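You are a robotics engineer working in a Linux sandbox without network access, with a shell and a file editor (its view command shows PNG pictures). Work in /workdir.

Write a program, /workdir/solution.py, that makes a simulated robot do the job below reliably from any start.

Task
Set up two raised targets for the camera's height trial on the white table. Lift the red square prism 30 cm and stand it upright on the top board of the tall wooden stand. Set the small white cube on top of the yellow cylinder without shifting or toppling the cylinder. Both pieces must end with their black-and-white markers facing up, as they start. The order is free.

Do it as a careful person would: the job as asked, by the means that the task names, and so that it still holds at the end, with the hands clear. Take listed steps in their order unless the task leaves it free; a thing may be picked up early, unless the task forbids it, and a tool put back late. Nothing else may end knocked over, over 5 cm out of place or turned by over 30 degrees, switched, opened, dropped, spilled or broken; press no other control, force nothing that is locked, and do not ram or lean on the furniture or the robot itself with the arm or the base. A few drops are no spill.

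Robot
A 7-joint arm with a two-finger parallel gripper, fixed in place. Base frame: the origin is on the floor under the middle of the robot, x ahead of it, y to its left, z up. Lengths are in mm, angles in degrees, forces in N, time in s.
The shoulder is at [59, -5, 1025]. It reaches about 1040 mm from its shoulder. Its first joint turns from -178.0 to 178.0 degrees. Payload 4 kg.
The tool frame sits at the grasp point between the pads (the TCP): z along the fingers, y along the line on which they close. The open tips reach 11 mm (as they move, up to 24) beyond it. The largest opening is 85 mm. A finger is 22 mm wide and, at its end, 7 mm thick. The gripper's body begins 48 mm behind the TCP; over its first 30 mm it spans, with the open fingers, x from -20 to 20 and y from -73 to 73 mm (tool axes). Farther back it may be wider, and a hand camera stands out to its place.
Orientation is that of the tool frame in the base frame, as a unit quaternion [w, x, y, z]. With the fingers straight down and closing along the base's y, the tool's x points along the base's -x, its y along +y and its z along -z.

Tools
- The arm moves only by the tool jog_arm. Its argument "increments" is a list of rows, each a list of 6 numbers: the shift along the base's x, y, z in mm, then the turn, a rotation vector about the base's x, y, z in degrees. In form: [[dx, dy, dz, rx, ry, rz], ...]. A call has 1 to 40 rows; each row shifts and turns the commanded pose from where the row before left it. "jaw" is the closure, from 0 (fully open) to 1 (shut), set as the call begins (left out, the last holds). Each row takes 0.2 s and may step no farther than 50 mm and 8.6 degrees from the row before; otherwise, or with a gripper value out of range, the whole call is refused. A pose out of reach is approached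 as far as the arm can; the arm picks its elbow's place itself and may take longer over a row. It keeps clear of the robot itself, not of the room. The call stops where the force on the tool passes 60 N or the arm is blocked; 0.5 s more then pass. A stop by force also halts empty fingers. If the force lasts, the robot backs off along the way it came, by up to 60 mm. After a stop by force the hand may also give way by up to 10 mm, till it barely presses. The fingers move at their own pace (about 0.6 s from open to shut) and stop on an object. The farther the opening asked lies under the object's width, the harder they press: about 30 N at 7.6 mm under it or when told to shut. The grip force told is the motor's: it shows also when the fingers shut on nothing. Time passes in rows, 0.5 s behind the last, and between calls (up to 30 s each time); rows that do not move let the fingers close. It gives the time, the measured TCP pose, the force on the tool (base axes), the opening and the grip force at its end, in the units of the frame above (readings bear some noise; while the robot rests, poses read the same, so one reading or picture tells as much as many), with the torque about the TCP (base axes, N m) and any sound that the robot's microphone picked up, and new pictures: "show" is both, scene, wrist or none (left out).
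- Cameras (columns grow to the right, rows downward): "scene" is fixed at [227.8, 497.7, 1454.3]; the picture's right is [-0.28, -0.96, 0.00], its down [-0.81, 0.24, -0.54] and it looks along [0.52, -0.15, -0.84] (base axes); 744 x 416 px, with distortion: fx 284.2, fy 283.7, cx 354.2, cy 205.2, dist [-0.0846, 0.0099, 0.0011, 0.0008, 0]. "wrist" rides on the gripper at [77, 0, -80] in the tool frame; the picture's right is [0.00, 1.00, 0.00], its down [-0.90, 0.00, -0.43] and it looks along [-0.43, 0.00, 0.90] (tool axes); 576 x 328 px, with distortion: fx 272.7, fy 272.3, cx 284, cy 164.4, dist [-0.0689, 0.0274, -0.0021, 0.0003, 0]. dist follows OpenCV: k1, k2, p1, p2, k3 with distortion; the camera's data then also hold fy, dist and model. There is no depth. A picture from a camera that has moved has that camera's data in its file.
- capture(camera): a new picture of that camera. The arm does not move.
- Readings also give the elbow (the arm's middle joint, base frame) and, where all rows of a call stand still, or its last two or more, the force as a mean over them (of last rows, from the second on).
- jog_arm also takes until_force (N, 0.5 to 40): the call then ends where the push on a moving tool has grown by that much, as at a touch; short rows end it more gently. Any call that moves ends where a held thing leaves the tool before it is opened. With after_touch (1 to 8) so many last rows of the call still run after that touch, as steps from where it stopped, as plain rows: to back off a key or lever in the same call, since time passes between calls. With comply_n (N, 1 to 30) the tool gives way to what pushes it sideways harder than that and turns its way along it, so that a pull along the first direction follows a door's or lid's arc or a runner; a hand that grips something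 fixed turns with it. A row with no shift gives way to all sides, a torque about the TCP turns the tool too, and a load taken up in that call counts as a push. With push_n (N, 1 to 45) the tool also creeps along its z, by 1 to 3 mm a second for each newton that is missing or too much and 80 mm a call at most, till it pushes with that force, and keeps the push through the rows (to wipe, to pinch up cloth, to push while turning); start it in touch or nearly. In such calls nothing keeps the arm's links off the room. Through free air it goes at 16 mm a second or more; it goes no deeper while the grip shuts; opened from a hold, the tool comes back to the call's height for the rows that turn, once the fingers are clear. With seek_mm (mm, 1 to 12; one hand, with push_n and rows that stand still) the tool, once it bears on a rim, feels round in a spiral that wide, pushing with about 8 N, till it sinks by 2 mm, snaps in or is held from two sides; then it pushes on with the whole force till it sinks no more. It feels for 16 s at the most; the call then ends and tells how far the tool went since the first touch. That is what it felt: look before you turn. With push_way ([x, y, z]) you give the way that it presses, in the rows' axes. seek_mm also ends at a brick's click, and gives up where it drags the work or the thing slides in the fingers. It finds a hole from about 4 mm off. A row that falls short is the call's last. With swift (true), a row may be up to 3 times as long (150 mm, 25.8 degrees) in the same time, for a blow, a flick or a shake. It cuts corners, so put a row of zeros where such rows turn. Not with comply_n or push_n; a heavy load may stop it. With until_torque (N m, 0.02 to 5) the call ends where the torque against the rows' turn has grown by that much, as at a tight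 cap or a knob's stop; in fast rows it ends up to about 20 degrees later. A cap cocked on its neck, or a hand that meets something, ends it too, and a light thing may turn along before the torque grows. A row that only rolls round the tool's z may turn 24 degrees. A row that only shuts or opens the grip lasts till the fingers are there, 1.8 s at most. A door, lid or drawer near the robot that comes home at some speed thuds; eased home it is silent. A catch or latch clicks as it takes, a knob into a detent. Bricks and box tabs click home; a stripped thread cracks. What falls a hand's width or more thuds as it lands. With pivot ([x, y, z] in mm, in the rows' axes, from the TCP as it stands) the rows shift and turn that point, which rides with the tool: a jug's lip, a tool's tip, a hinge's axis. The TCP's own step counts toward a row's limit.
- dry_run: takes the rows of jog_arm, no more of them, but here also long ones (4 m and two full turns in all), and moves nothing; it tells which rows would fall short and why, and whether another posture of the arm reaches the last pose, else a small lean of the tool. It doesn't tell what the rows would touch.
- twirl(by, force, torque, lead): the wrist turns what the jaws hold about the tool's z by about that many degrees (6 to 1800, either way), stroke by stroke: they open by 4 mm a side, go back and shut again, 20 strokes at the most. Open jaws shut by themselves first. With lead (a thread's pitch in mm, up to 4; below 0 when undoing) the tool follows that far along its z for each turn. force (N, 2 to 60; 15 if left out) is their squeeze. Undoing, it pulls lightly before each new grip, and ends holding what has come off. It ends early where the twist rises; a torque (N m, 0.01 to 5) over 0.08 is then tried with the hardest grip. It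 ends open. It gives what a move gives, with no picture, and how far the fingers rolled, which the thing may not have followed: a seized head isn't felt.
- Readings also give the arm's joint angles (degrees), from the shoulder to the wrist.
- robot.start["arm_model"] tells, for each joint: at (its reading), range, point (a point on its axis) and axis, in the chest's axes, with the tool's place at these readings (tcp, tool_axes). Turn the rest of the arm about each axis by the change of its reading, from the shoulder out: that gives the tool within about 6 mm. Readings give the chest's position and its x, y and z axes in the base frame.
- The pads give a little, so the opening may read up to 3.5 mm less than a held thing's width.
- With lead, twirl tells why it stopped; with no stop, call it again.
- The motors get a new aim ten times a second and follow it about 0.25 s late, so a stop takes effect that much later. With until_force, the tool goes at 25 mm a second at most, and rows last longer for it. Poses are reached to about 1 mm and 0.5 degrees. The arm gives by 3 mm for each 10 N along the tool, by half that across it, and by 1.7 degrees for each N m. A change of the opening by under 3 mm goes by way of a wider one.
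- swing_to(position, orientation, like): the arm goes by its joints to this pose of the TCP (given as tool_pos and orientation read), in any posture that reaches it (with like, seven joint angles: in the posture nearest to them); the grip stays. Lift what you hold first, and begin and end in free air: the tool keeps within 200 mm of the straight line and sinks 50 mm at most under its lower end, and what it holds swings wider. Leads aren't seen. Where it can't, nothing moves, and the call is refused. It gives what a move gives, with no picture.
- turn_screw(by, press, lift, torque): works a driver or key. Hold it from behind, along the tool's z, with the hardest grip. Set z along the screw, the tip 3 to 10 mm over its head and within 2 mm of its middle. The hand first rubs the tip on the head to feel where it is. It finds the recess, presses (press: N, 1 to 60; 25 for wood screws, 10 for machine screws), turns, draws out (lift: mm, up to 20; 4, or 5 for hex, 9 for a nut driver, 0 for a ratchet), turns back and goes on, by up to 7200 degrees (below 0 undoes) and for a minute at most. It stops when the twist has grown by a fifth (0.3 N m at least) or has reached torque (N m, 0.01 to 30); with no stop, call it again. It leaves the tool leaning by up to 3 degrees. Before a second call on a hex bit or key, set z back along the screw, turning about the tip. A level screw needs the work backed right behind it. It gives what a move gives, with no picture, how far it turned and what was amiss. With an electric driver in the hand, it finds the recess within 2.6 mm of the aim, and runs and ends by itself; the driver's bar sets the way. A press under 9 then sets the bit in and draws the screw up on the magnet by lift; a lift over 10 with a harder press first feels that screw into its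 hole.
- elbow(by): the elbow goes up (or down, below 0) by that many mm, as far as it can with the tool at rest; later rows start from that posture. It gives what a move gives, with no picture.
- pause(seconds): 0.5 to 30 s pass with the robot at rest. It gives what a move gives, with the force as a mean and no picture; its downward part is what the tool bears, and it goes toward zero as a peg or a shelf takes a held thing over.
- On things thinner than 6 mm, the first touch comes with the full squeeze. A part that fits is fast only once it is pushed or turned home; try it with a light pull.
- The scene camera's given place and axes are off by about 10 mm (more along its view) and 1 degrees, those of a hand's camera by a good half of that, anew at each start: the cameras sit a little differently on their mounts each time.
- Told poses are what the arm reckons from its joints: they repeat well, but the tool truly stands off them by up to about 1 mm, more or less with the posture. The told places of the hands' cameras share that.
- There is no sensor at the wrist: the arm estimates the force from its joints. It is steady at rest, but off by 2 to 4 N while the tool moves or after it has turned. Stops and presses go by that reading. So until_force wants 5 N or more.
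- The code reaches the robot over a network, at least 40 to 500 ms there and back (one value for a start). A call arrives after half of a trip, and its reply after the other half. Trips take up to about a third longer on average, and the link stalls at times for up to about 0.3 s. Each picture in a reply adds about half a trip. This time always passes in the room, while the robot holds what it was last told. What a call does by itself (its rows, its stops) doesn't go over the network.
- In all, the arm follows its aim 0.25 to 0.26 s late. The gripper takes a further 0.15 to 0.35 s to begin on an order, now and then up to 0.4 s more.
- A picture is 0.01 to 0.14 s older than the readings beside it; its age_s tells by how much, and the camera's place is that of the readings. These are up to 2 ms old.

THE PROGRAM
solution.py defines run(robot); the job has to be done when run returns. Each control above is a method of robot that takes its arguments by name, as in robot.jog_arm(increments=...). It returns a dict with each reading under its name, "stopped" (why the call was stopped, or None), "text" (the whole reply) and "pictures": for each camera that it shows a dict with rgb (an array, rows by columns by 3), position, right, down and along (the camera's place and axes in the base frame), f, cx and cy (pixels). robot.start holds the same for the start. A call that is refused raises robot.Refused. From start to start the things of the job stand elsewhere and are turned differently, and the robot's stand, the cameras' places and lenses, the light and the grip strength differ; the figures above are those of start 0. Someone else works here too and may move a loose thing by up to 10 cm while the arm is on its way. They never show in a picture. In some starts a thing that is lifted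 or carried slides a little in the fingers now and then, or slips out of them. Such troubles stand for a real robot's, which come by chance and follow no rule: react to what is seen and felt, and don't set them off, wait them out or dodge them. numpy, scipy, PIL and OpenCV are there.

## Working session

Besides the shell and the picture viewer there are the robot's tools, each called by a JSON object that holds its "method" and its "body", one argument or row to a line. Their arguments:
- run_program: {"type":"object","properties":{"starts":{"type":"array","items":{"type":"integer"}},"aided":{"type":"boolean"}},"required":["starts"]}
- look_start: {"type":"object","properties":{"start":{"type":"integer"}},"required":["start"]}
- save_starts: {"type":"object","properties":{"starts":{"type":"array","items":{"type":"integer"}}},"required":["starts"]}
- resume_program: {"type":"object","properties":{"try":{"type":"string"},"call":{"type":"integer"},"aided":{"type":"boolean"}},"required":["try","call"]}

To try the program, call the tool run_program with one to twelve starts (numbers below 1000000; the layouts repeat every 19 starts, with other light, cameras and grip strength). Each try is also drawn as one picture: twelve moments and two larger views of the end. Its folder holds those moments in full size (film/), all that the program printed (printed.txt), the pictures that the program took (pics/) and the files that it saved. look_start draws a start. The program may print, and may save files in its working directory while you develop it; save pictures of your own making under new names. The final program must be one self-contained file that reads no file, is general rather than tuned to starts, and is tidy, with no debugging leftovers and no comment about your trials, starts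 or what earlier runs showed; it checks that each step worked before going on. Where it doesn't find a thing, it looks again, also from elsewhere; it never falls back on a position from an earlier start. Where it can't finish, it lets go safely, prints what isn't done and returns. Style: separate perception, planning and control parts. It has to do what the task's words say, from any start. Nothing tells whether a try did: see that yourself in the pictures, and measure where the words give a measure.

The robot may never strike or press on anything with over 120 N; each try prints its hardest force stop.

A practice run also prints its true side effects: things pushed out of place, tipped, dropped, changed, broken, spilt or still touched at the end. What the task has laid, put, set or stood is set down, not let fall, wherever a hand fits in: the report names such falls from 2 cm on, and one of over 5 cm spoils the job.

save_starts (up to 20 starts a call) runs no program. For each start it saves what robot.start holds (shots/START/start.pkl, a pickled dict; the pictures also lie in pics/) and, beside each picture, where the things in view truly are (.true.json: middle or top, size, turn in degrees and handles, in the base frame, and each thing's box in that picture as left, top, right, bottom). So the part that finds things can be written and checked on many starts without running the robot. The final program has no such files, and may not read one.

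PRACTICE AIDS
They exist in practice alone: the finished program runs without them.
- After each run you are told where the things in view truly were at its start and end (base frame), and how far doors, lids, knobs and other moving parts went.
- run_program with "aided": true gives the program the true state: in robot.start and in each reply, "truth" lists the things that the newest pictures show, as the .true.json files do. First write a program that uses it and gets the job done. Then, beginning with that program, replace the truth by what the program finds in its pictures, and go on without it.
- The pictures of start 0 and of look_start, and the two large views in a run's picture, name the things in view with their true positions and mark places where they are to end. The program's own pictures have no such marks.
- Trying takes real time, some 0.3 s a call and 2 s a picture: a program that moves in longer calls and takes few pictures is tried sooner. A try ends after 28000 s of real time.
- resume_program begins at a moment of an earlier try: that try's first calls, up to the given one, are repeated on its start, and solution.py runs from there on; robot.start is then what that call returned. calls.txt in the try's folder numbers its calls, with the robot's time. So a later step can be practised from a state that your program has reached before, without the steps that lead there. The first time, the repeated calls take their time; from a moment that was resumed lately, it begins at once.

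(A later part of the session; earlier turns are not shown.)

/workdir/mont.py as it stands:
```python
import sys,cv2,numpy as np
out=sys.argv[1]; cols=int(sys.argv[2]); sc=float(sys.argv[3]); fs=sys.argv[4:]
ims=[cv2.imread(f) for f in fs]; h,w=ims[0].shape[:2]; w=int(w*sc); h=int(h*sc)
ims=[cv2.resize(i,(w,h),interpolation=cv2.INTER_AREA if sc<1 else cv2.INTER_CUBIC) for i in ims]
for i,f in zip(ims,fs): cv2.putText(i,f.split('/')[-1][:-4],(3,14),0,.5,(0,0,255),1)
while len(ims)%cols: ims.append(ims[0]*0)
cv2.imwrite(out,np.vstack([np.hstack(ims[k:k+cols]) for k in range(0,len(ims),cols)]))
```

View /workdir/pics/o.png

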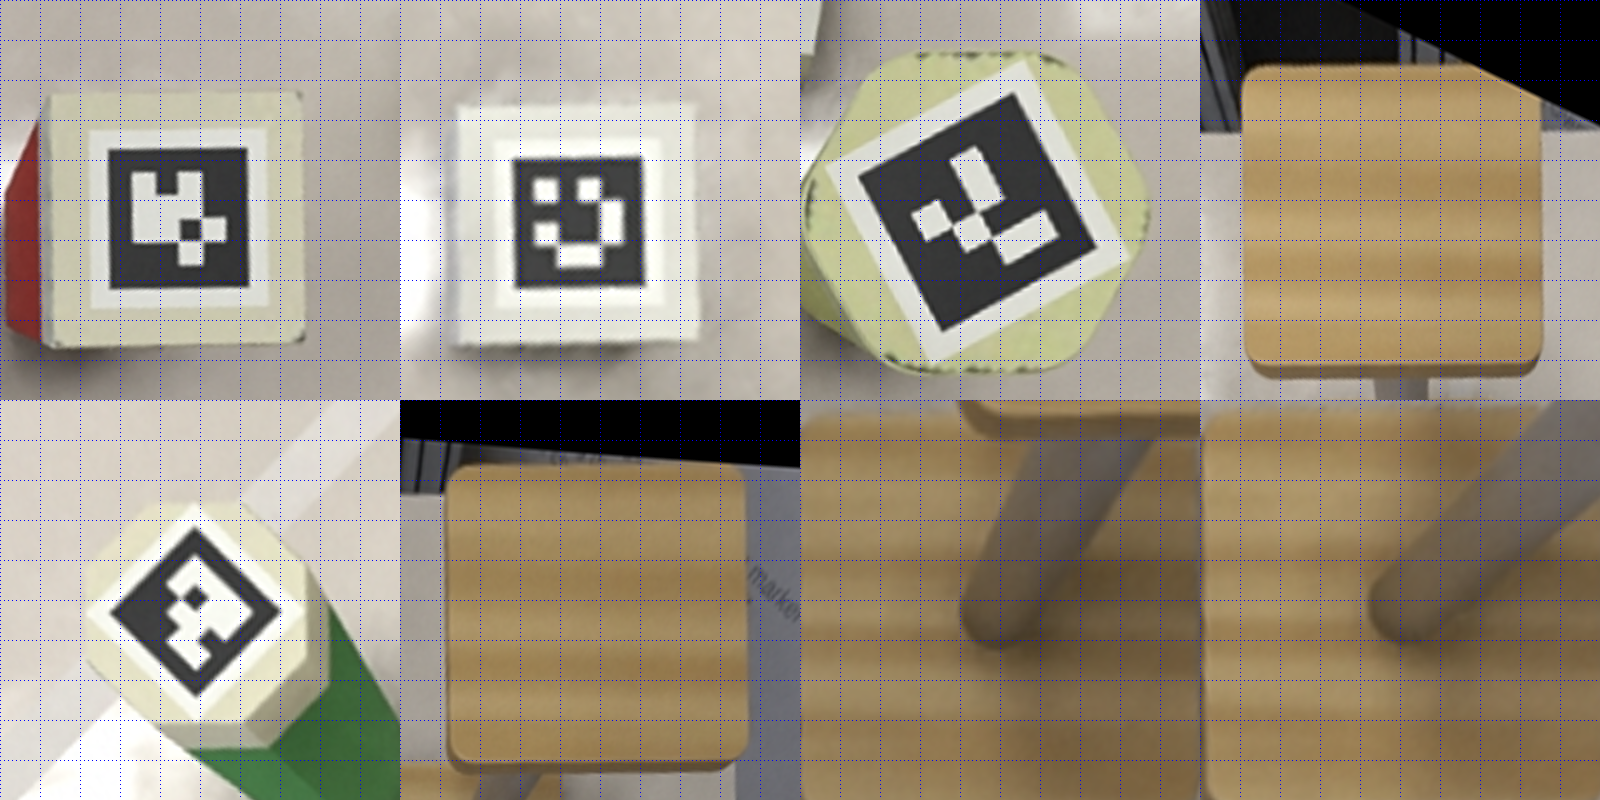

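```bash
cd /workdir; cat > solution.py <<'E'
import numpy as np, pickle
from scipy.spatial.transform import Rotation as Rot
def pose(r):
    q=r['orientation']; return np.array(r['tool_pos'],float), Rot.from_quat([q[1],q[2],q[3],q[0]]).as_matrix()
def orient(az,pitch):
    a,p=np.radians([az,pitch]); d=np.array([np.cos(a),np.sin(a),0]); up=np.array([0,0,1.])
    z=np.sin(p)*d-np.cos(p)*up; x=np.cos(p)*d+np.sin(p)*up
    return np.column_stack([x,np.cross(z,x),z])
def run(robot):
    st={'r':robot.start}; log=[robot.start]
    def go(p,R,show='none',step=40,**k):
        p=np.array(p,float)
        p0,R0=pose(st['r']); dp=p-p0; w=np.degrees(Rot.from_matrix(R@R0.T).as_rotvec())
        n=int(max(1,np.ceil(np.linalg.norm(dp)/step),np.ceil(np.linalg.norm(w)/8)))
        rows=[[*map(float,dp/n),*map(float,w/n)]]*n
        st['r']=r=robot.jog_arm(increments=rows,show=show,**k); log.append(r)
        print(p.round(1),r['tool_pos'],r['wrist_force'],r['finger_gap'],r['grasp_force'],r['stopped'],r['clock'])
        return r
    def still(n,**k):
        st['r']=r=robot.jog_arm(increments=[[0]*6]*n,**k); log.append(r)
        print('still',r['tool_pos'],r['wrist_force'],r['finger_gap'],r['grasp_force'],r['stopped'],r['clock']); return r
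    p,R=pose(robot.start)
    go(np.array([380,p[1],1250.]),Rot.from_euler('z',90,degrees=True).as_matrix()@R)
    go([480,0,1250.],orient(0,45))
    go([400,270,1250.],orient(40,45))
    go([420,200,1300.],orient(110,100),'wrist')
    go([300,400,1250.],orient(60,45))
    def dry(p,R):
        p0,R0=pose(st['r']); w=np.degrees(Rot.from_matrix(R@R0.T).as_rotvec())
        print('dry',p,robot.dry_run(increments=[[*map(float,(np.array(p)-p0)/5),*map(float,w/5)]]*5)['text'])
    dry([-150,560,1000.],orient(112,30))
    dry([-250,560,1000.],orient(118,30))
    dry([27,594,830.],orient(138,45))
    dry([27,594,830.],orient(93,45))
    dry([227,497,1454.],orient(70,70))
    R=orient(34,45); d=np.array([np.cos(np.radians(34)),np.sin(np.radians(34)),0])
    g=np.array([337,433,935.])-8*d
    go(g-R[:,2]*90+[0,0,30],R,'wrist'); go(g,R,'wrist',step=20); still(1,jaw=1.0,show='wrist'); still(3); 
    go(g+[0,0,40],R,'wrist',step=15); still(3);go(g+[0,0,340],R,'wrist')
    R2=orient(31,45); t=np.array([641,349,1235.])-8*d
    go(t+[-200*d[0],-200*d[1],40],R2,'wrist'); go(t+[0,0,40],R2,'wrist'); go(t+[0,0,8],R2,step=10); still(3)
    r=go(t-[0,0,8],R2,step=1,until_force=6,show='wrist'); print(r['text']); still(3)
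    r=still(1,jaw=0.0,show='wrist'); print(r['text'])
    go(t-R2[:,2]*80+[0,0,10],R2,'both',step=15)
    pickle.dump(log,open('log.pkl','wb'))
E
```

```text
(no output)
```

{"method": "run_program", "body": {
  "starts": [0],
  "aided": true
}}

```text
start 0: the program ran to its end; ended at 47 s after 25 calls; force stops 0; side effects: red prism tipped; picture: runs/003_start0/film.png
truly, at the start (base frame, mm): red square prism middle [337.0, 433.0, 880.0], turned 34.0 degrees; top of the tall wooden stand top [641.0, 349.0, 1100.0], turned -45.0 degrees; white marker cube middle [364.0, 694.0, 830.0], turned 30.0 degrees; yellow cylinder middle [477.0, 639.0, 896.0], turned 40.0 degrees; upper clamp knob middle [802.0, -111.0, 1109.0], turned to 0.0 degrees (shut 0.0, open 180.0)
truly, at the end (base frame, mm): red square prism middle [549.0, 308.0, 850.0], turned 39.0 degrees; top of the tall wooden stand top [641.0, 349.0, 1100.0], turned -45.0 degrees; white marker cube middle [364.0, 694.0, 830.0], turned 30.0 degrees; yellow cylinder middle [477.0, 639.0, 896.0], turned 40.0 degrees; tall wooden stand middle [641.0, 349.0, 950.0], turned -45.0 degrees
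truly, parts that move: upper clamp knob turns from 0 (shut) to 180 (open) degrees: 0 at the start, 0 to 0 on the way, 0 at the end
85.2 0.3 None 8.4
[ 420.  200. 1300.] [420.5, 200.1, 1299.7] [0.6, -0.2, -0.6] 85.2 0.1 None 11.6
[ 300.  400. 1250.] [300.4, 399.5, 1250.4] [1.0, -1.0, -2.7] 85.2 0.0 None 14.8
dry [-150, 560, 1000.0] every row is in reach
dry [-250, 560, 1000.0] every row is in reach
dry [27, 594, 830.0] every row is in reach
dry [27, 594, 830.0] every row is in reach
dry [227, 497, 1454.0] every row is in reach
[ 277.6  392.9 1028.6] [277.1, 392.5, 1028.1] [1.2, 1.1, -1.9] 85.2 0.0 None 18.2
[330.4 428.5 935. ] [330.2, 428.2, 934.9] [1.7, 0.0, -1.8] 85.2 0.1 None 20.3
still [329.9, 427.9, 936.3] [1.9, 0.5, -1.2] 59.5 26.8 None 22.1
still [329.9, 427.9, 936.3] [2.0, 1.0, -1.3] 59.5 26.2 None 23.4
[330.4 428.5 975. ] [330.7, 429.3, 974.0] [1.7, 1.8, -4.9] 59.1 27.1 None 25.3
still [330.7, 429.2, 974.0] [1.9, 1.5, -4.9] 59.1 27.6 None 26.6
[ 330.4  428.5 1275. ] [330.8, 428.1, 1275.5] [0.9, 1.7, -4.9] 59.1 27.6 None 28.9
[ 468.6  232.7 1275. ] [469.8, 232.4, 1274.4] [1.6, 1.6, -3.9] 0.0 24.7 stopped in row 6: the held thing left the tool; the commanded pose is now the measured one 31.6
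[ 634.4  344.5 1275. ] [634.4, 343.5, 1275.7] [0.9, -0.2, -3.0] 0.0 24.2 None 34.1
[ 634.4  344.5 1243. ] [634.4, 346.6, 1242.1] [1.3, 0.3, -1.9] 0.0 24.4 None 36.3
still [634.2, 346.5, 1242.5] [0.7, 1.4, -2.4] 0.0 24.6 None 37.5
[ 634.4  344.5 1227. ] [634.2, 344.6, 1226.7] [0.3, -1.2, -0.9] 0.0 23.7 None 41.4
clock: 41.4
tool_pos: [634.2, 344.6, 1226.7]
orientation: [-0.103, 0.89, 0.247, 0.369]
wrist_force: [0.3, -1.2, -0.9]
ft_torque: [0.2, 0.11, 0.09]
finger_gap: 0.0
grasp_force: 23.7
joint angles: [17.7, 20.5, -20.9, 66.2, 12.4, 49.9, -7.5]
elbow: [200.1, 38.9, 1420.1]
joints allow a turn about the tool's z of: [180.0, -200.0]
chest position: [0.1, 0.0, 1024.8]
chest axes: [[1.0, 0.0, 0.0], [0.0, 1.0, 0.0], [0.0, 0.0, 1.0]]
still [634.2, 344.7, 1226.8] [0.4, -0.8, -0.7] 0.0 24.2 None 42.7
still [634.2, 344.7, 1226.8] [0.4, -1.3, -0.7] 85.2 0.1 None 44.3
clock: 44.3
tool_pos: [634.2, 344.7, 1226.8]
orientation: [-0.103, 0.89, 0.247, 0.369]
wrist_force: [0.4, -1.3, -0.7]
mean force: [0.38, -1.07, -0.54]
ft_torque: [0.21, 0.13, 0.12]
finger_gap: 85.2
grasp_force: 0.1
joint angles: [17.7, 20.5, -20.9, 66.1, 12.4, 49.9, -7.5]
elbow: [200.1, 38.9, 1420.1]
joints allow a turn about the tool's z of: [180.0, -200.0]
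chest position: [0.1, 0.0, 1024.8]
chest axes: [[1.0, 0.0, 0.0], [0.0, 1.0, 0.0], [0.0, 0.0, 1.0]]
[ 585.9  315.4 1301.6] [585.9, 315.1, 1301.0] [0.3, -0.2, -1.4] 85.2 0.0 None 46.4
```

```bash
cd /workdir; d=$(ls -d runs/* | tail -1); grep -v "^chest\|^joint\|^elbow" $d/printed.txt | cut -c1-330; python3 mont.py pics/w.png 3 0.8 $(ls $d/pics/*wrist.png | tail -12)
```

```text
[ 380.   -48.9 1250. ] [379.9, -48.5, 1249.2] [2.0, 0.6, -3.3] 85.2 0.0 None 3.0
[ 480.    0. 1250.] [479.9, -1.1, 1250.5] [1.0, 1.0, -2.8] 85.2 0.1 None 6.2
[ 400.  270. 1250.] [399.6, 271.0, 1249.5] [1.9, -1.2, -3.8] 85.2 0.3 None 8.4
[ 420.  200. 1300.] [420.5, 200.1, 1299.7] [0.6, -0.2, -0.6] 85.2 0.1 None 11.6
[ 300.  400. 1250.] [300.4, 399.5, 1250.4] [1.0, -1.0, -2.7] 85.2 0.0 None 14.8
dry [-150, 560, 1000.0] every row is in reach
dry [-250, 560, 1000.0] every row is in reach
dry [27, 594, 830.0] every row is in reach
dry [27, 594, 830.0] every row is in reach
dry [227, 497, 1454.0] every row is in reach
[ 277.6  392.9 1028.6] [277.1, 392.5, 1028.1] [1.2, 1.1, -1.9] 85.2 0.0 None 18.2
[330.4 428.5 935. ] [330.2, 428.2, 934.9] [1.7, 0.0, -1.8] 85.2 0.1 None 20.3
still [329.9, 427.9, 936.3] [1.9, 0.5, -1.2] 59.5 26.8 None 22.1
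still [329.9, 427.9, 936.3] [2.0, 1.0, -1.3] 59.5 26.2 None 23.4
[330.4 428.5 975. ] [330.7, 429.3, 974.0] [1.7, 1.8, -4.9] 59.1 27.1 None 25.3
still [330.7, 429.2, 974.0] [1.9, 1.5, -4.9] 59.1 27.6 None 26.6
[ 330.4  428.5 1275. ] [330.8, 428.1, 1275.5] [0.9, 1.7, -4.9] 59.1 27.6 None 28.9
[ 468.6  232.7 1275. ] [469.8, 232.4, 1274.4] [1.6, 1.6, -3.9] 0.0 24.7 stopped in row 6: the held thing left the tool; the commanded pose is now the measured one 31.6
[ 634.4  344.5 1275. ] [634.4, 343.5, 1275.7] [0.9, -0.2, -3.0] 0.0 24.2 None 34.1
[ 634.4  344.5 1243. ] [634.4, 346.6, 1242.1] [1.3, 0.3, -1.9] 0.0 24.4 None 36.3
still [634.2, 346.5, 1242.5] [0.7, 1.4, -2.4] 0.0 24.6 None 37.5
[ 634.4  344.5 1227. ] [634.2, 344.6, 1226.7] [0.3, -1.2, -0.9] 0.0 23.7 None 41.4
clock: 41.4
tool_pos: [634.2, 344.6, 1226.7]
orientation: [-0.103, 0.89, 0.247, 0.369]
wrist_force: [0.3, -1.2, -0.9]
ft_torque: [0.2, 0.11, 0.09]
finger_gap: 0.0
grasp_force: 23.7
still [634.2, 344.7, 1226.8] [0.4, -0.8, -0.7] 0.0 24.2 None 42.7
still [634.2, 344.7, 1226.8] [0.4, -1.3, -0.7] 85.2 0.1 None 44.3
clock: 44.3
tool_pos: [634.2, 344.7, 1226.8]
orientation: [-0.103, 0.89, 0.247, 0.369]
wrist_force: [0.4, -1.3, -0.7]
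mean force: [0.38, -1.07, -0.54]
ft_torque: [0.21, 0.13, 0.12]
finger_gap: 85.2
grasp_force: 0.1
[ 585.9  315.4 1301.6] [585.9, 315.1, 1301.0] [0.3, -0.2, -1.4] 85.2 0.0 None 46.4
```

View /workdir/pics/w.png

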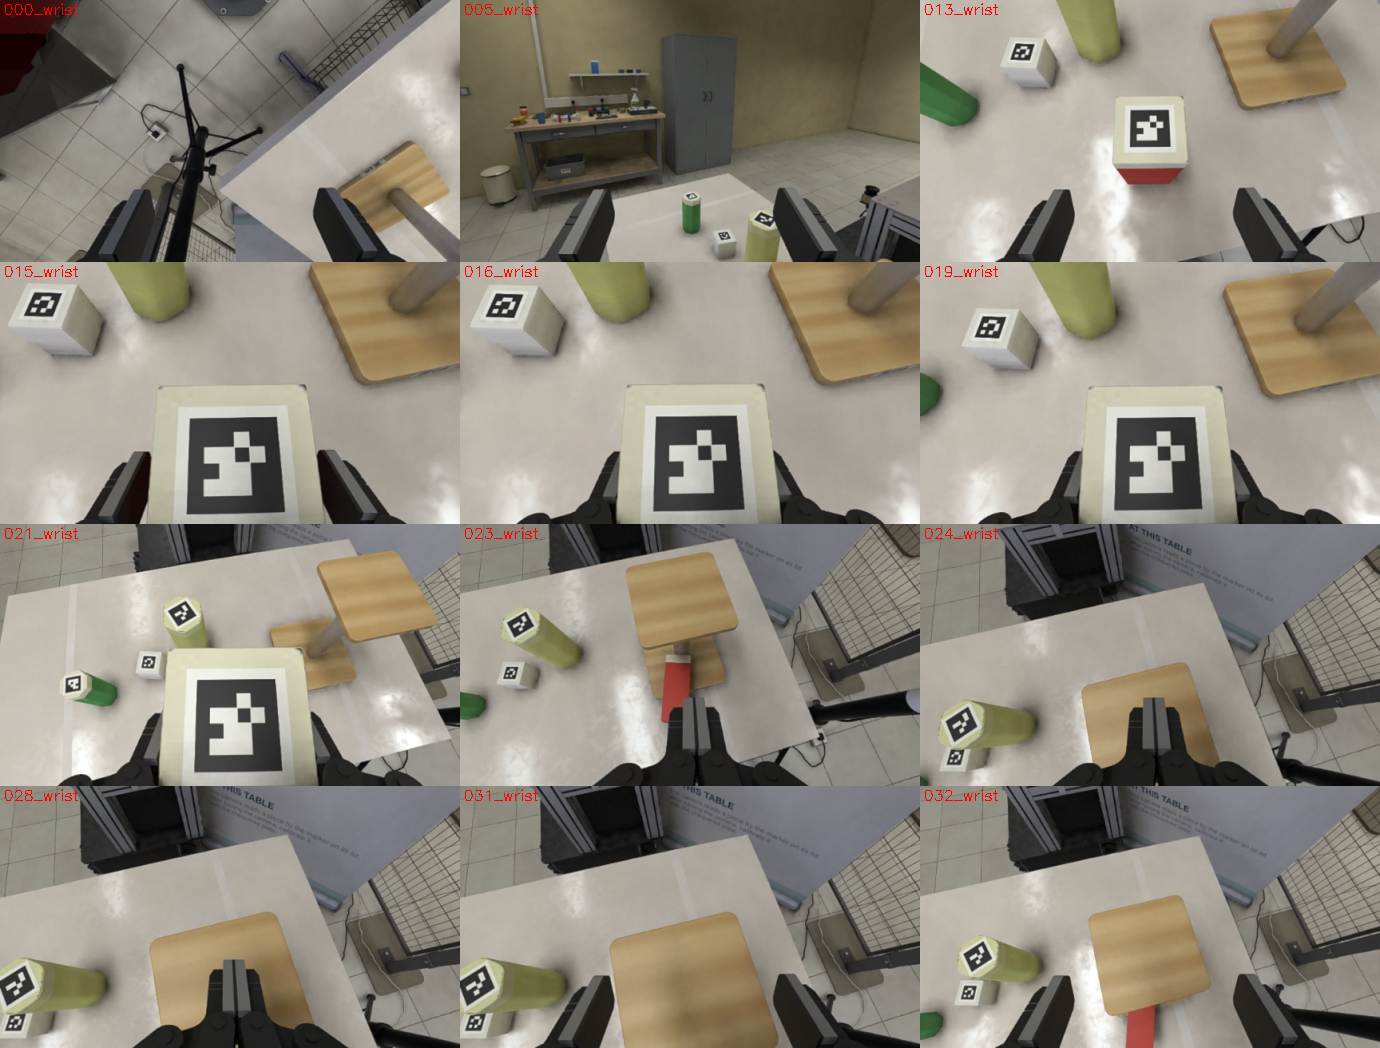

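```bash
mkdir -p /workdir/src; cd /workdir/src; cat > a_head.py <<'E'
"""Stand the red prism on the wooden stand and set the white cube on the yellow cylinder.

Perception  finds the pieces by their markers (by their outline if they have fallen over) and
            the stand by its colour, and calibrates the hand camera from the same pictures.
Planning    picks tilted grasps, set-down poses and routes that are in reach and clear.
Control     moves the arm, grips, and sets down by touch.
Job         repeats look - plan - pick - place - check till both pieces are seen in place.

Lengths are in mm and angles in degrees; poses are 4 x 4 matrices in the base frame.
"""
import itertools
from dataclasses import dataclass

import cv2
import numpy as np
from scipy.optimize import least_squares, minimize
from scipy.spatial import Delaunay
from scipy.spatial.transform import Rotation


# ======================================================================================
# The things of the job, and geometry
# ======================================================================================

@dataclass(frozen=True)
class Piece:
    """A test piece. Its frame sits at its middle, with z through the marker."""
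    name: str
    width: float
    height: float
    marker_side: float
    marker_code: str
    is_round: bool = False

    @property
    def half(self):
        return np.array([self.width, self.width, self.height]) / 2


PRISM = Piece("red prism", 64, 160, 35.0, "1010 1110 1101 0010")
CUBE = Piece("white cube", 60, 60, 32.5, "1010 0001 1001 0110")
CYLINDER = Piece("yellow cylinder", 88, 192, 43.5, "0010 1010 0100 0110", is_round=True)
GREEN = Piece("green prism", 66, 160, 31.0, "1111 1011 0110 0011", is_round=True)
PIECES = (PRISM, CUBE, CYLINDER, GREEN)
PRISM_LID = 18.0

# The stand's frame sits at the middle of its top face; its parts are (middle z, half size).
STAND_HEIGHT = 300.0
STAND_BOARD = (-8.0, (75.0, 75.0, 8.0))
STAND_POST = (-150.0, (18.0, 18.0, 134.0))
STAND_BASE = (-291.0, (100.0, 100.0, 9.0))

UP = np.array([0.0, 0.0, 1.0])
SQUARE = np.array([[-1.0, 1.0], [1.0, 1.0], [1.0, -1.0], [-1.0, -1.0]])
BOX = np.array(list(itertools.product((-1.0, 1.0), repeat=3)))


class Setback(Exception):
    """A step did not work out; the job looks again and plans anew."""


def frame(rotation=np.eye(3), position=(0, 0, 0)):
    pose = np.eye(4)
    pose[:3, :3], pose[:3, 3] = rotation, position
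    return pose


def turn(axes, *angles):
    return Rotation.from_euler(axes, angles if len(axes) > 1 else angles[0], degrees=True).as_matrix()


def upright(position, yaw):
    return frame(turn("z", yaw), position)


def shifted(pose, offset):
    return frame(pose[:3, :3], pose[:3, 3] + offset)


def apply(pose, points):
    """Points carried by one pose, or by each of a stack of poses."""
    return points @ np.swapaxes(pose[..., :3, :3], -1, -2) + (pose[:3, 3] if pose.ndim == 2 else pose[:, None, :3, 3])


def bearing(vector):
    return np.degrees(np.arctan2(vector[..., 1], vector[..., 0]))


def direction(heading):
    return np.array([np.cos(np.radians(heading)), np.sin(np.radians(heading)), 0.0])


def wrap(angle):
    return (angle + 180.0) % 360.0 - 180.0


def tilt(pose):
    return np.degrees(np.arccos(np.clip(pose[2, 2], -1, 1)))


def distance(a, b):
    return np.linalg.norm(a[:3, 3] - b[:3, 3])


def angle_between(a, b):
    return np.degrees(Rotation.from_matrix(a[:3, :3] @ b[:3, :3].T).magnitude())


E
cat > b_markers.py <<'E'
# ======================================================================================
# Perception
# ======================================================================================

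class View:
    """A picture with the lens distortion taken out, enlarged, and with its camera's place."""

    ZOOM = 2.0

    def __init__(self, picture, tool=None):
        rgb = np.asarray(picture["rgb"])
        lens = np.array([[picture["f"], 0, picture["cx"]],
                         [0, picture.get("fy", picture["f"]), picture["cy"]], [0, 0, 1.0]])
        self.size = (int(rgb.shape[1] * self.ZOOM * 1.08), int(rgb.shape[0] * self.ZOOM * 1.08))
        self.f = picture["f"] * self.ZOOM
        self.centre = np.array([picture["cx"], picture["cy"]]) * self.ZOOM * 1.08
        self.lens = np.array([[self.f, 0, self.centre[0]], [0, self.f, self.centre[1]], [0, 0, 1.0]])
        dist = np.array(picture.get("dist", np.zeros(5)), float)
        u, v = cv2.initUndistortRectifyMap(lens, dist, None, self.lens, self.size, cv2.CV_32FC1)
        self.rgb = cv2.remap(rgb, u, v, cv2.INTER_CUBIC, borderMode=cv2.BORDER_REPLICATE)
        self.grey = cv2.cvtColor(self.rgb, cv2.COLOR_RGB2GRAY)
        self.valid = (u >= 0) & (v >= 0) & (u <= rgb.shape[1] - 1) & (v <= rgb.shape[0] - 1)
        axes = np.column_stack([picture["right"], picture["down"], picture["along"]])
        self.told = frame(Rotation.from_matrix(axes).as_matrix(), picture["position"])
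        self.pose = self.told
        self.tool = tool

    def project(self, points):
        local = (points - self.pose[:3, 3]) @ self.pose[:3, :3]
        return local[..., :2] / np.maximum(local[..., 2:], 1.0) * self.f + self.centre

    def rays(self, pixels):
        """Viewing directions in the camera's own frame."""
        flat = (np.asarray(pixels, float) - self.centre) / self.f
        return np.column_stack([flat, np.ones(len(flat))])

    def on_plane(self, pixels, z):
        rays = self.rays(pixels) @ self.pose[:3, :3].T
        return self.pose[:3, 3] + rays * ((z - self.pose[2, 3]) / np.minimum(rays[:, 2:], -1e-3))


def sample(image, pixels):
    """Bilinear reading of an image at pixels of shape (rows, columns, 2)."""
    pixels = pixels.astype(np.float32)
    return cv2.remap(image, pixels[..., 0], pixels[..., 1], cv2.INTER_LINEAR, borderMode=cv2.BORDER_REPLICATE)


def dark_quads(grey):
    """Clockwise corners of the dark four-sided patches of a picture."""
    quads = []
    for window in (21, 61, 201):
        dark = cv2.adaptiveThreshold(grey, 1, cv2.ADAPTIVE_THRESH_MEAN_C, cv2.THRESH_BINARY_INV, window, 12)
        for contour in cv2.findContours(dark, cv2.RETR_LIST, cv2.CHAIN_APPROX_SIMPLE)[0]:
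            area = cv2.contourArea(contour)
            if not 200 < area < 0.3 * grey.size:
                continue
            hull = cv2.convexHull(contour)
            quad = cv2.approxPolyDP(hull, 0.05 * cv2.arcLength(hull, True), True)
            if len(quad) == 4 and area > 0.7 * cv2.contourArea(hull):
                quad = quad[:, 0].astype(np.float32)
                quads.append(quad if cv2.contourArea(quad, True) > 0 else quad[::-1].copy())
    return quads


def on_marker(corners, cells):
    """Pixels of points given in marker cells, where the black square spans 0 to 6."""
    homography = cv2.getPerspectiveTransform(np.float32([[0, 0], [6, 0], [6, 6], [0, 6]]), np.float32(corners))
    return cv2.perspectiveTransform(cells.astype(np.float32), homography)


def sharpen_corners(grey, corners):
    """Corners as the crossings of lines fitted to the black square's outer edges."""
    along, across = np.linspace(0.8, 5.2, 14), np.linspace(-0.55, 0.55, 23)
    strip = np.stack(np.meshgrid(along, across, indexing="ij"), -1)
    lines = []
    for side in range(4):
        pixels = on_marker(np.roll(corners, -side, 0), strip)
        fall = np.maximum(-np.diff(sample(grey, pixels), axis=1), 0) ** 2 + 1e-6
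        edge = ((pixels[:, 1:] + pixels[:, :-1]) / 2 * fall[..., None]).sum(1) / fall.sum(1)[:, None]
        dx, dy, x, y = cv2.fitLine(np.float32(edge), cv2.DIST_HUBER, 0.3, 0.01, 0.01).ravel()
        lines.append(np.cross([x, y, 1.0], [x + dx, y + dy, 1.0]))
    crossings = np.cross(np.roll(lines, 1, 0), lines)
    return crossings[:, :2] / np.where(np.abs(crossings[:, 2:]) < 1e-6, 1e-6, crossings[:, 2:])


def read_marker(grey, corners):
    """(likeness, piece, corners in the marker's own order) of the best fitting code."""
    centres = np.arange(6) + 0.5
    cells = sample(grey, on_marker(corners, np.stack(np.meshgrid(centres, centres), -1)))
    cells = (cells - cells.mean()) / (cells.std() + 1.0)
    readings = []
    for piece in PIECES:
        code = np.pad([[float(bit) for bit in row] for row in piece.marker_code.split()], 1)
        code = (code - code.mean()) / code.std()
        for quarter in range(4):
            readings.append(((np.rot90(cells, quarter) * code).mean(), piece, np.roll(corners, -quarter, 0)))
    return max(readings, key=lambda reading: reading[0])


def find_markers(view):
    """The corner pixels of each piece's marker that is wholly in the picture."""
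    grey = view.grey.astype(np.float32)
    best = {}
    for corners in dark_quads(view.grey):
        if read_marker(grey, corners)[0] < 0.5:
            continue
        for _ in range(3):
            corners = sharpen_corners(grey, corners)
        inside = (corners > 3).all() and (corners < np.array(view.size) - 4).all()
        if not inside or not view.valid[corners[:, 1].astype(int), corners[:, 0].astype(int)].all():
            continue
        likeness, piece, corners = read_marker(grey, corners)
        if likeness > best.get(piece, (0.86,))[0]:
            best[piece] = likeness, corners
    return {piece: corners for piece, (_, corners) in best.items()}


@dataclass
class Sighting:
    """One marker in one picture."""
    piece: Piece
    rays: np.ndarray
    told: np.ndarray
    pixels: float

    def as_level(self, mount, z=None):
        """(middle, yaw, misfit in pixels) if the marker is level, at height z or as its size tells."""
        camera = self.told @ mount
        rays = self.rays @ camera[:3, :3].T
        flat = (rays[:, 0] + 1j * rays[:, 1]) / np.maximum(-rays[:, 2], 1e-3)
        model = (SQUARE[:, 0] + 1j * SQUARE[:, 1]) * self.piece.marker_side / 2
        scale = np.vdot(model, flat) / np.vdot(model, model)
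        misfit = np.abs(flat - flat.mean() - scale * model).mean() / abs(scale)
        drop = 1 / abs(scale) if z is None else camera[2, 3] - z
        middle = camera[:3, 3] + drop * np.array([flat.mean().real, flat.mean().imag, -1.0])
        return middle, np.degrees(np.angle(scale)), misfit * self.pixels / self.piece.marker_side

    def is_level(self, mount):
        return self.as_level(mount)[2] < 0.5 + 0.012 * self.pixels

    def free_poses(self, mount):
        """The two poses of the piece that the marker's outline allows, the better first."""
        model = np.column_stack([SQUARE * self.piece.marker_side / 2, np.zeros(4)])
        flat = np.ascontiguousarray(self.rays[:, :2])
        solutions = []
        for spin, place in zip(*cv2.solvePnPGeneric(model, flat, np.eye(3), None, flags=cv2.SOLVEPNP_IPPE)[1:3]):
            spin, place = cv2.solvePnPRefineLM(model, flat, np.eye(3), None, spin, place)
            error = np.linalg.norm(cv2.projectPoints(model, spin, place, np.eye(3), None)[0][:, 0] - flat)
            marker = self.told @ mount @ frame(cv2.Rodrigues(spin)[0], place.ravel())
            solutions.append((error, marker @ frame(position=-UP * self.piece.height / 2)))
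        return [pose for _, pose in sorted(solutions, key=lambda solution: solution[0])]


def sight_markers(view):
    sightings = {}
    for piece, corners in find_markers(view).items():
        pixels = np.sqrt(cv2.contourArea(np.float32(corners))) / view.ZOOM
        sightings[piece] = Sighting(piece, view.rays(corners), view.told, pixels)
    return sightings


E
cd /workdir; cat > t1.py <<'E'
import pickle,json,time
exec(open('src/a_head.py').read()+open('src/b_markers.py').read())
L=pickle.load(open('runs/002_start0/log.pkl','rb'))
P=[r['pictures']['wrist'] for r in L if r['pictures']]
v=View(P[6]); g=v.grey.astype(np.float32)
for q in dark_quads(v.grey):
    for _ in range(3): q=sharpen_corners(g,q)
    c=np.arange(6)+.5; cells=sample(g,on_marker(q,np.stack(np.meshgrid(c,c),-1))); b=cells>(cells.min()+cells.max())/2
    if b[0].sum()+b[-1].sum()==0: print(q.mean(0).round(),' '.join(''.join(str(int(x)) for x in r[1:5]) for r in b[1:5]),read_marker(g,q)[0])
E
python3 t1.py
```

```text
[616. 444.] 0110 1001 0001 1010 0.9864357472301298
[276. 396.] 1111 1011 0110 0011 0.9882922126253093
[950. 346.] 0000 0000 0000 0000 -0.09209231149661058
[984. 383.] 1100 0010 0101 0100 0.7884615084875566
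[616. 444.] 0110 1001 0001 1010 0.9864366798435987
[276. 396.] 1111 1011 0110 0011 0.9882908359103612
[984. 383.] 1100 0010 0101 0100 0.7884465122620048
[616. 444.] 0110 1001 0001 1010 0.9864359247933199
[276. 396.] 1111 1011 0110 0011 0.9882908359103612
[984. 383.] 1100 0010 0101 0100 0.7884483530074116
```

```bash
cd /workdir; sed -i 's/"0010 1010 0100 0110"/"1100 0010 0101 0100"/' src/a_head.py; cat > t2.py <<'E'
import pickle,json,time
exec(open('src/a_head.py').read()+open('src/b_markers.py').read())
I=np.eye(4)
NM={'red square prism':PRISM,'white marker cube':CUBE,'yellow cylinder':CYLINDER}
for i in range(19):
    s=pickle.load(open(f'shots/{i}/start.pkl','rb')); T={t['name']:t for t in json.load(open(f'shots/{i}/pics/000_scene.true.json'))['things']}
    t0=time.time(); v=View(s['pictures']['scene']); S=sight_markers(v); out=[]
    for p,x in S.items():
        m,y,mis=x.as_level(I); out.append(f'{p.name[0]} z{m[2]-p.height:.0f} px{x.pixels:.0f} m{mis:.2f}')
    lg=np.log(cv2.GaussianBlur(v.rgb,(0,0),2).astype(float)+3)
    def col(X):
        u=v.project(np.array(X,float)).astype(int); u=np.clip(u,0,np.array(v.size)-1); c=lg[u[1],u[0]]; return np.round([c[0]-c[1],c[1]-c[2]],2)
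    st=np.array(T['top of the tall wooden stand']['top']); r=np.array(T['red square prism']['centre']); y=np.array(T['yellow cylinder']['centre'])
    br=lg[v.grey>np.percentile(v.grey,75)]; w=np.round([np.median(br[:,0]-br[:,1]),np.median(br[:,1]-br[:,2])],2)
    print(i,f'{time.time()-t0:.1f}',out,'w',w,'wood',(col(st)-w).round(2),'red',(col(r-[0,0,50])-w).round(2),'yel',(col(y-[0,0,50])-w).round(2))
for run in ('002','003'):
  L=pickle.load(open(f'runs/{run}_start0/log.pkl','rb'))
  for r in L:
    if 'wrist' in r['pictures']:
        v=View(r['pictures']['wrist']); S=sight_markers(v)
        print([f'{p.name[0]} {x.as_level(I)[0].round(0)} y{x.as_level(I)[1]:.1f} px{x.pixels:.0f} m{x.as_level(I)[2]:.2f}' for p,x in S.items()])
E
python3 t2.py
```

```text
0 0.9 ['w z786 px18 m0.06', 'r z782 px21 m0.07', 'y z791 px25 m0.19'] w [0.07 0.07] wood [0.14 0.35] red [-0.06 -0.05] yel [-0.04  0.22]
1 0.6 ['r z777 px20 m0.07', 'y z793 px27 m0.16', 'g z799 px17 m0.11', 'w z778 px15 m0.07'] w [0.03 0.07] wood [0.15 0.28] red [0.02 0.06] yel [-0.01 -0.04]
2 0.3 ['g z808 px20 m0.08', 'r z765 px17 m0.07', 'y z786 px22 m0.11'] w [0.06 0.05] wood [0.15 0.33] red [-0.01  0.07] yel [-0.07  0.16]
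3 0.5 ['w z791 px15 m0.03', 'r z783 px12 m0.04'] w [0.11 0.12] wood [0.14 0.32] red [0.97 0.22] yel [-0.09 -0.05]
4 0.3 ['w z786 px17 m0.07', 'y z801 px23 m0.09', 'r z794 px16 m0.10'] w [0.05 0.  ] wood [0.18 0.35] red [0.39 0.17] yel [-0.03  0.23]
5 0.3 ['y z801 px25 m0.14', 'r z788 px15 m0.09'] w [0.04 0.06] wood [0.16 0.34] red [0.94 0.08] yel [-0.05  0.38]
6 0.7 ['w z795 px16 m0.07', 'g z825 px15 m0.08', 'r z783 px12 m0.09', 'y z805 px14 m0.16'] w [-0.01  0.  ] wood [0.14 0.31] red [0.88 0.04] yel [-0.07  0.33]
7 0.2 ['y z817 px27 m0.13', 'w z803 px14 m0.06', 'r z802 px13 m0.11'] w [0.07 0.03] wood [0.14 0.3 ] red [0.96 0.15] yel [-0.03  0.22]
8 0.3 ['g z807 px18 m0.08', 'r z799 px16 m0.04', 'y z802 px19 m0.28'] w [0.08 0.06] wood [0.13 0.3 ] red [0.87 0.07] yel [-0.05  0.4 ]
9 0.3 ['w z776 px22 m0.05', 'g z790 px21 m0.09', 'r z773 px14 m0.12', 'y z778 px19 m0.12'] w [0.04 0.03] wood [0.16 0.3 ] red [0.95 0.11] yel [-0.04  0.36]
10 0.3 ['g z827 px21 m0.08', 'y z808 px31 m0.05', 'w z799 px15 m0.05', 'r z790 px17 m0.04'] w [0.08 0.09] wood [0.14 0.36] red [0.95 0.18] yel [0.   0.04]
11 0.3 ['w z793 px20 m0.06', 'y z794 px29 m0.17', 'r z780 px12 m0.29'] w [0.03 0.04] wood [0.2  0.43] red [1.05 0.28] yel [-0.03  0.42]
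12 0.3 ['w z802 px16 m0.02', 'g z825 px16 m0.07', 'r z799 px14 m0.04', 'y z806 px17 m0.03'] w [0.09 0.07] wood [0.12 0.27] red [0.9  0.11] yel [-0.05  0.4 ]
13 0.3 ['w z801 px20 m0.09', 'g z823 px23 m0.11', 'r z788 px20 m0.11', 'y z802 px24 m0.14'] w [0.06 0.02] wood [0.15 0.35] red [-0.02  0.07] yel [-0.09  0.33]
14 0.6 ['y z805 px21 m0.07', 'g z811 px11 m0.09', 'r z797 px12 m0.09', 'w z782 px9 m0.19'] w [0.05 0.09] wood [0.13 0.27] red [0.95 0.22] yel [-0.02  0.49]
15 0.4 ['w z785 px19 m0.05', 'y z803 px30 m0.15', 'r z784 px17 m0.07'] w [0.11 0.12] wood [0.15 0.3 ] red [0.98 0.12] yel [-0.06  0.4 ]
16 0.4 ['y z801 px33 m0.08', 'w z794 px18 m0.04', 'r z787 px15 m0.09'] w [0.02 0.04] wood [0.13 0.34] red [0.97 0.18] yel [-0.03  0.48]
17 0.3 ['w z806 px22 m0.05', 'y z819 px30 m0.18', 'r z804 px17 m0.11'] w [0.08 0.07] wood [0.11 0.29] red [0.94 0.11] yel [-0.04  0.44]
18 0.4 ['w z803 px16 m0.05', 'y z812 px27 m0.09', 'r z795 px18 m0.05'] w [0.08 0.09] wood [0.14 0.33] red [0.93 0.08] yel [-0.06  0.4 ]
[]
[]
['r [325. 432. 955.] y34.9 px27 m0.20']
['r [329. 429. 954.] y34.4 px24 m0.11', 'g [230. 725. 965.] y-44.7 px19 m0.06', 'w [355. 691. 856.] y30.9 px15 m0.05', 'y [469. 634. 992.] y-111.7 px24 m0.06']
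['r [335. 427. 953.] y34.8 px23 m0.02', 'w [360. 691. 854.] y31.0 px14 m0.06', 'g [227. 731. 963.] y-44.5 px16 m0.03', 'y [473. 634. 991.] y-111.7 px23 m0.15']
['w [366. 692. 852.] y31.0 px14 m0.06', 'y [477. 636. 990.] y-111.4 px24 m0.24', 'g [223. 735. 961.] y-44.7 px16 m0.03', 'r [344. 427. 949.] y36.0 px24 m0.55']
['w [362. 687. 859.] y31.0 px28 m0.03', 'g [234. 744. 955.] y-44.5 px37 m0.05', 'y [475. 633. 995.] y-111.5 px62 m0.19']
['y [474. 632. 995.] y-111.7 px64 m0.04']
['r [335. 426. 959.] y34.8 px50 m0.03', 'w [360. 692. 856.] y30.8 px22 m0.02']
[]
['w [366. 695. 848.] y31.7 px11 m0.10', 'g [245. 715. 958.] y-43.6 px9 m0.30']
['r [333. 428. 959.] y34.9 px48 m0.14', 'w [357. 692. 858.] y30.8 px23 m0.14']
['r [332. 426. 962.] y34.8 px121 m0.12', 'w [357. 690. 861.] y31.0 px34 m0.16']
['r [333. 426. 959.] y34.6 px115 m2.58', 'w [357. 691. 860.] y30.8 px34 m0.13']
['r [334. 427. 994.] y35.0 px112 m2.94', 'w [357. 691. 859.] y30.6 px30 m0.15']
['r [ 334.  426. 1296.] y34.6 px112 m2.97', 'g [228. 735. 967.] y-44.3 px20 m0.08', 'w [357. 690. 858.] y30.7 px16 m0.07', 'y [470. 635. 994.] y-111.7 px25 m0.02']
['w [351. 694. 853.] y30.8 px16 m0.07', 'y [467. 634. 993.] y-111.8 px26 m0.07']
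['y [469. 631. 996.] y-111.8 px33 m0.07']
['w [344. 698. 845.] y32.6 px21 m0.83']
['w [344. 697. 846.] y32.7 px21 m0.83']
['w [352. 690. 856.] y30.9 px18 m0.05', 'y [468. 632. 995.] y-111.9 px29 m0.05']
```

```bash
cd /workdir; cat > t3.py <<'E'
import pickle,json,time
exec(open('src/a_head.py').read()+open('src/b_markers.py').read())
np.set_printoptions(suppress=True,precision=2,linewidth=160)
I=np.eye(4); obs=[]
for run in ('002','003'):
  L=pickle.load(open(f'runs/{run}_start0/log.pkl','rb'))
  for k,r in enumerate(L):
    if 'wrist' in r['pictures']:
        v=View(r['pictures']['wrist']); S=sight_markers(v)
        for p,x in S.items():
            if p is PRISM and x.pixels>100:
                P=x.free_poses(I)[0]; print(k,P[:3,3],P[:3,2],tilt(P),[ (t['centre'],t['tilt']) for t in r['truth'] if t['name'][0]=='r'],r['finger_gap'])
            if x.is_level(I) and x.as_level(I)[2]<.3 and x.pixels>12: obs.append(x)
T={PRISM:[337,433,960],CUBE:[364,694,860],CYLINDER:[477,639,992]}
def M(q): return frame(Rotation.from_rotvec(q[3:6],degrees=True).as_matrix(),q[:3])
def res(q):
    o=[]
    for x in obs:
        t=np.array(T.get(x.piece,q[6:9]),float); o+=list(x.as_level(M(q),t[2])[0][:2]-t[:2])
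    return np.array(o)
s=least_squares(res,[0,0,0,0,0,0,230,740,960]); print(s.x,s.fun.std())
for p in PIECES:
    z=T.get(p,s.x[6:9])[2]
    print(p.name,[(round(x.pixels),round(p.marker_side*((x.told@M(s.x))[2,3]-z)/((x.told@M(s.x))[2,3]-x.as_level(M(s.x))[0][2]),2)) for x in obs if x.piece is p])
E
python3 t3.py | sed 's/np.float64//g'
```

```text
7 [331.79 426.08 881.52] [0.01 0.   1.  ] 0.43727893824778946 [([337.0, 433.0, 880.0], 0)] 85.2
8 [329.42 432.59 879.98] [ 0.05 -0.09  0.99] 5.959474180262479 [([337.0, 432.0, 880.0], 0)] 59.5
10 [329.16 436.25 915.72] [ 0.06 -0.12  0.99] 7.738462890602777 [([338.0, 434.0, 916.0], 1)] 59.1
12 [ 329.59  434.92 1217.36] [ 0.06 -0.12  0.99] 7.708360181637615 [([338.0, 433.0, 1218.0], 1)] 59.1
[ -2.34  -5.65   4.14   0.2    0.23   0.48 230.48 759.85 939.65] 0.40313995783093165
red prism [(27, (34.32)), (24, (34.31)), (23, (34.3)), (50, (34.51)), (48, (34.5)), (121, (34.78))]
white cube [(15, (32.16)), (14, (32.06)), (14, (31.96)), (28, (32.24)), (22, (31.98)), (23, (32.15)), (34, (32.35)), (34, (32.28)), (30, (32.21)), (16, (32.31)), (16, (31.95)), (18, (32.12))]
yellow cylinder [(24, (43.4)), (23, (43.4)), (24, (43.28)), (62, (43.87)), (64, (43.88)), (25, (43.66)), (26, (43.45)), (33, (43.68)), (29, (43.56))]
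green prism [(19, (32.8)), (16, (32.73)), (16, (32.67)), (37, (32.98)), (20, (32.88))]
```

```bash
cd /workdir; cat > t4.py <<'E'
import pickle,json,time
exec(open('src/a_head.py').read()+open('src/b_markers.py').read())
L=pickle.load(open(f'runs/003_start0/log.pkl','rb')); ims=[]
for k in (7,8,10):
    v=View(L[k]['pictures']['wrist']); c=find_markers(v)[PRISM]; im=v.rgb[:,:,::-1].copy(); print(c.round(1).tolist())
    cv2.polylines(im,[np.int32(c*16)],True,(0,0,255),1,cv2.LINE_AA,4); ims.append(im[300:,360:900])
cv2.imwrite('pics/z.png',np.hstack(ims))
E
python3 t4.py
```

```text
[[509.6, 665.7], [519.5, 417.1], [738.0, 413.2], [762.3, 660.2]]
[[526.6, 657.4], [534.9, 413.0], [738.0, 410.3], [760.6, 653.3]]
[[529.5, 654.8], [537.5, 416.4], [734.3, 413.7], [754.9, 651.7]]
```

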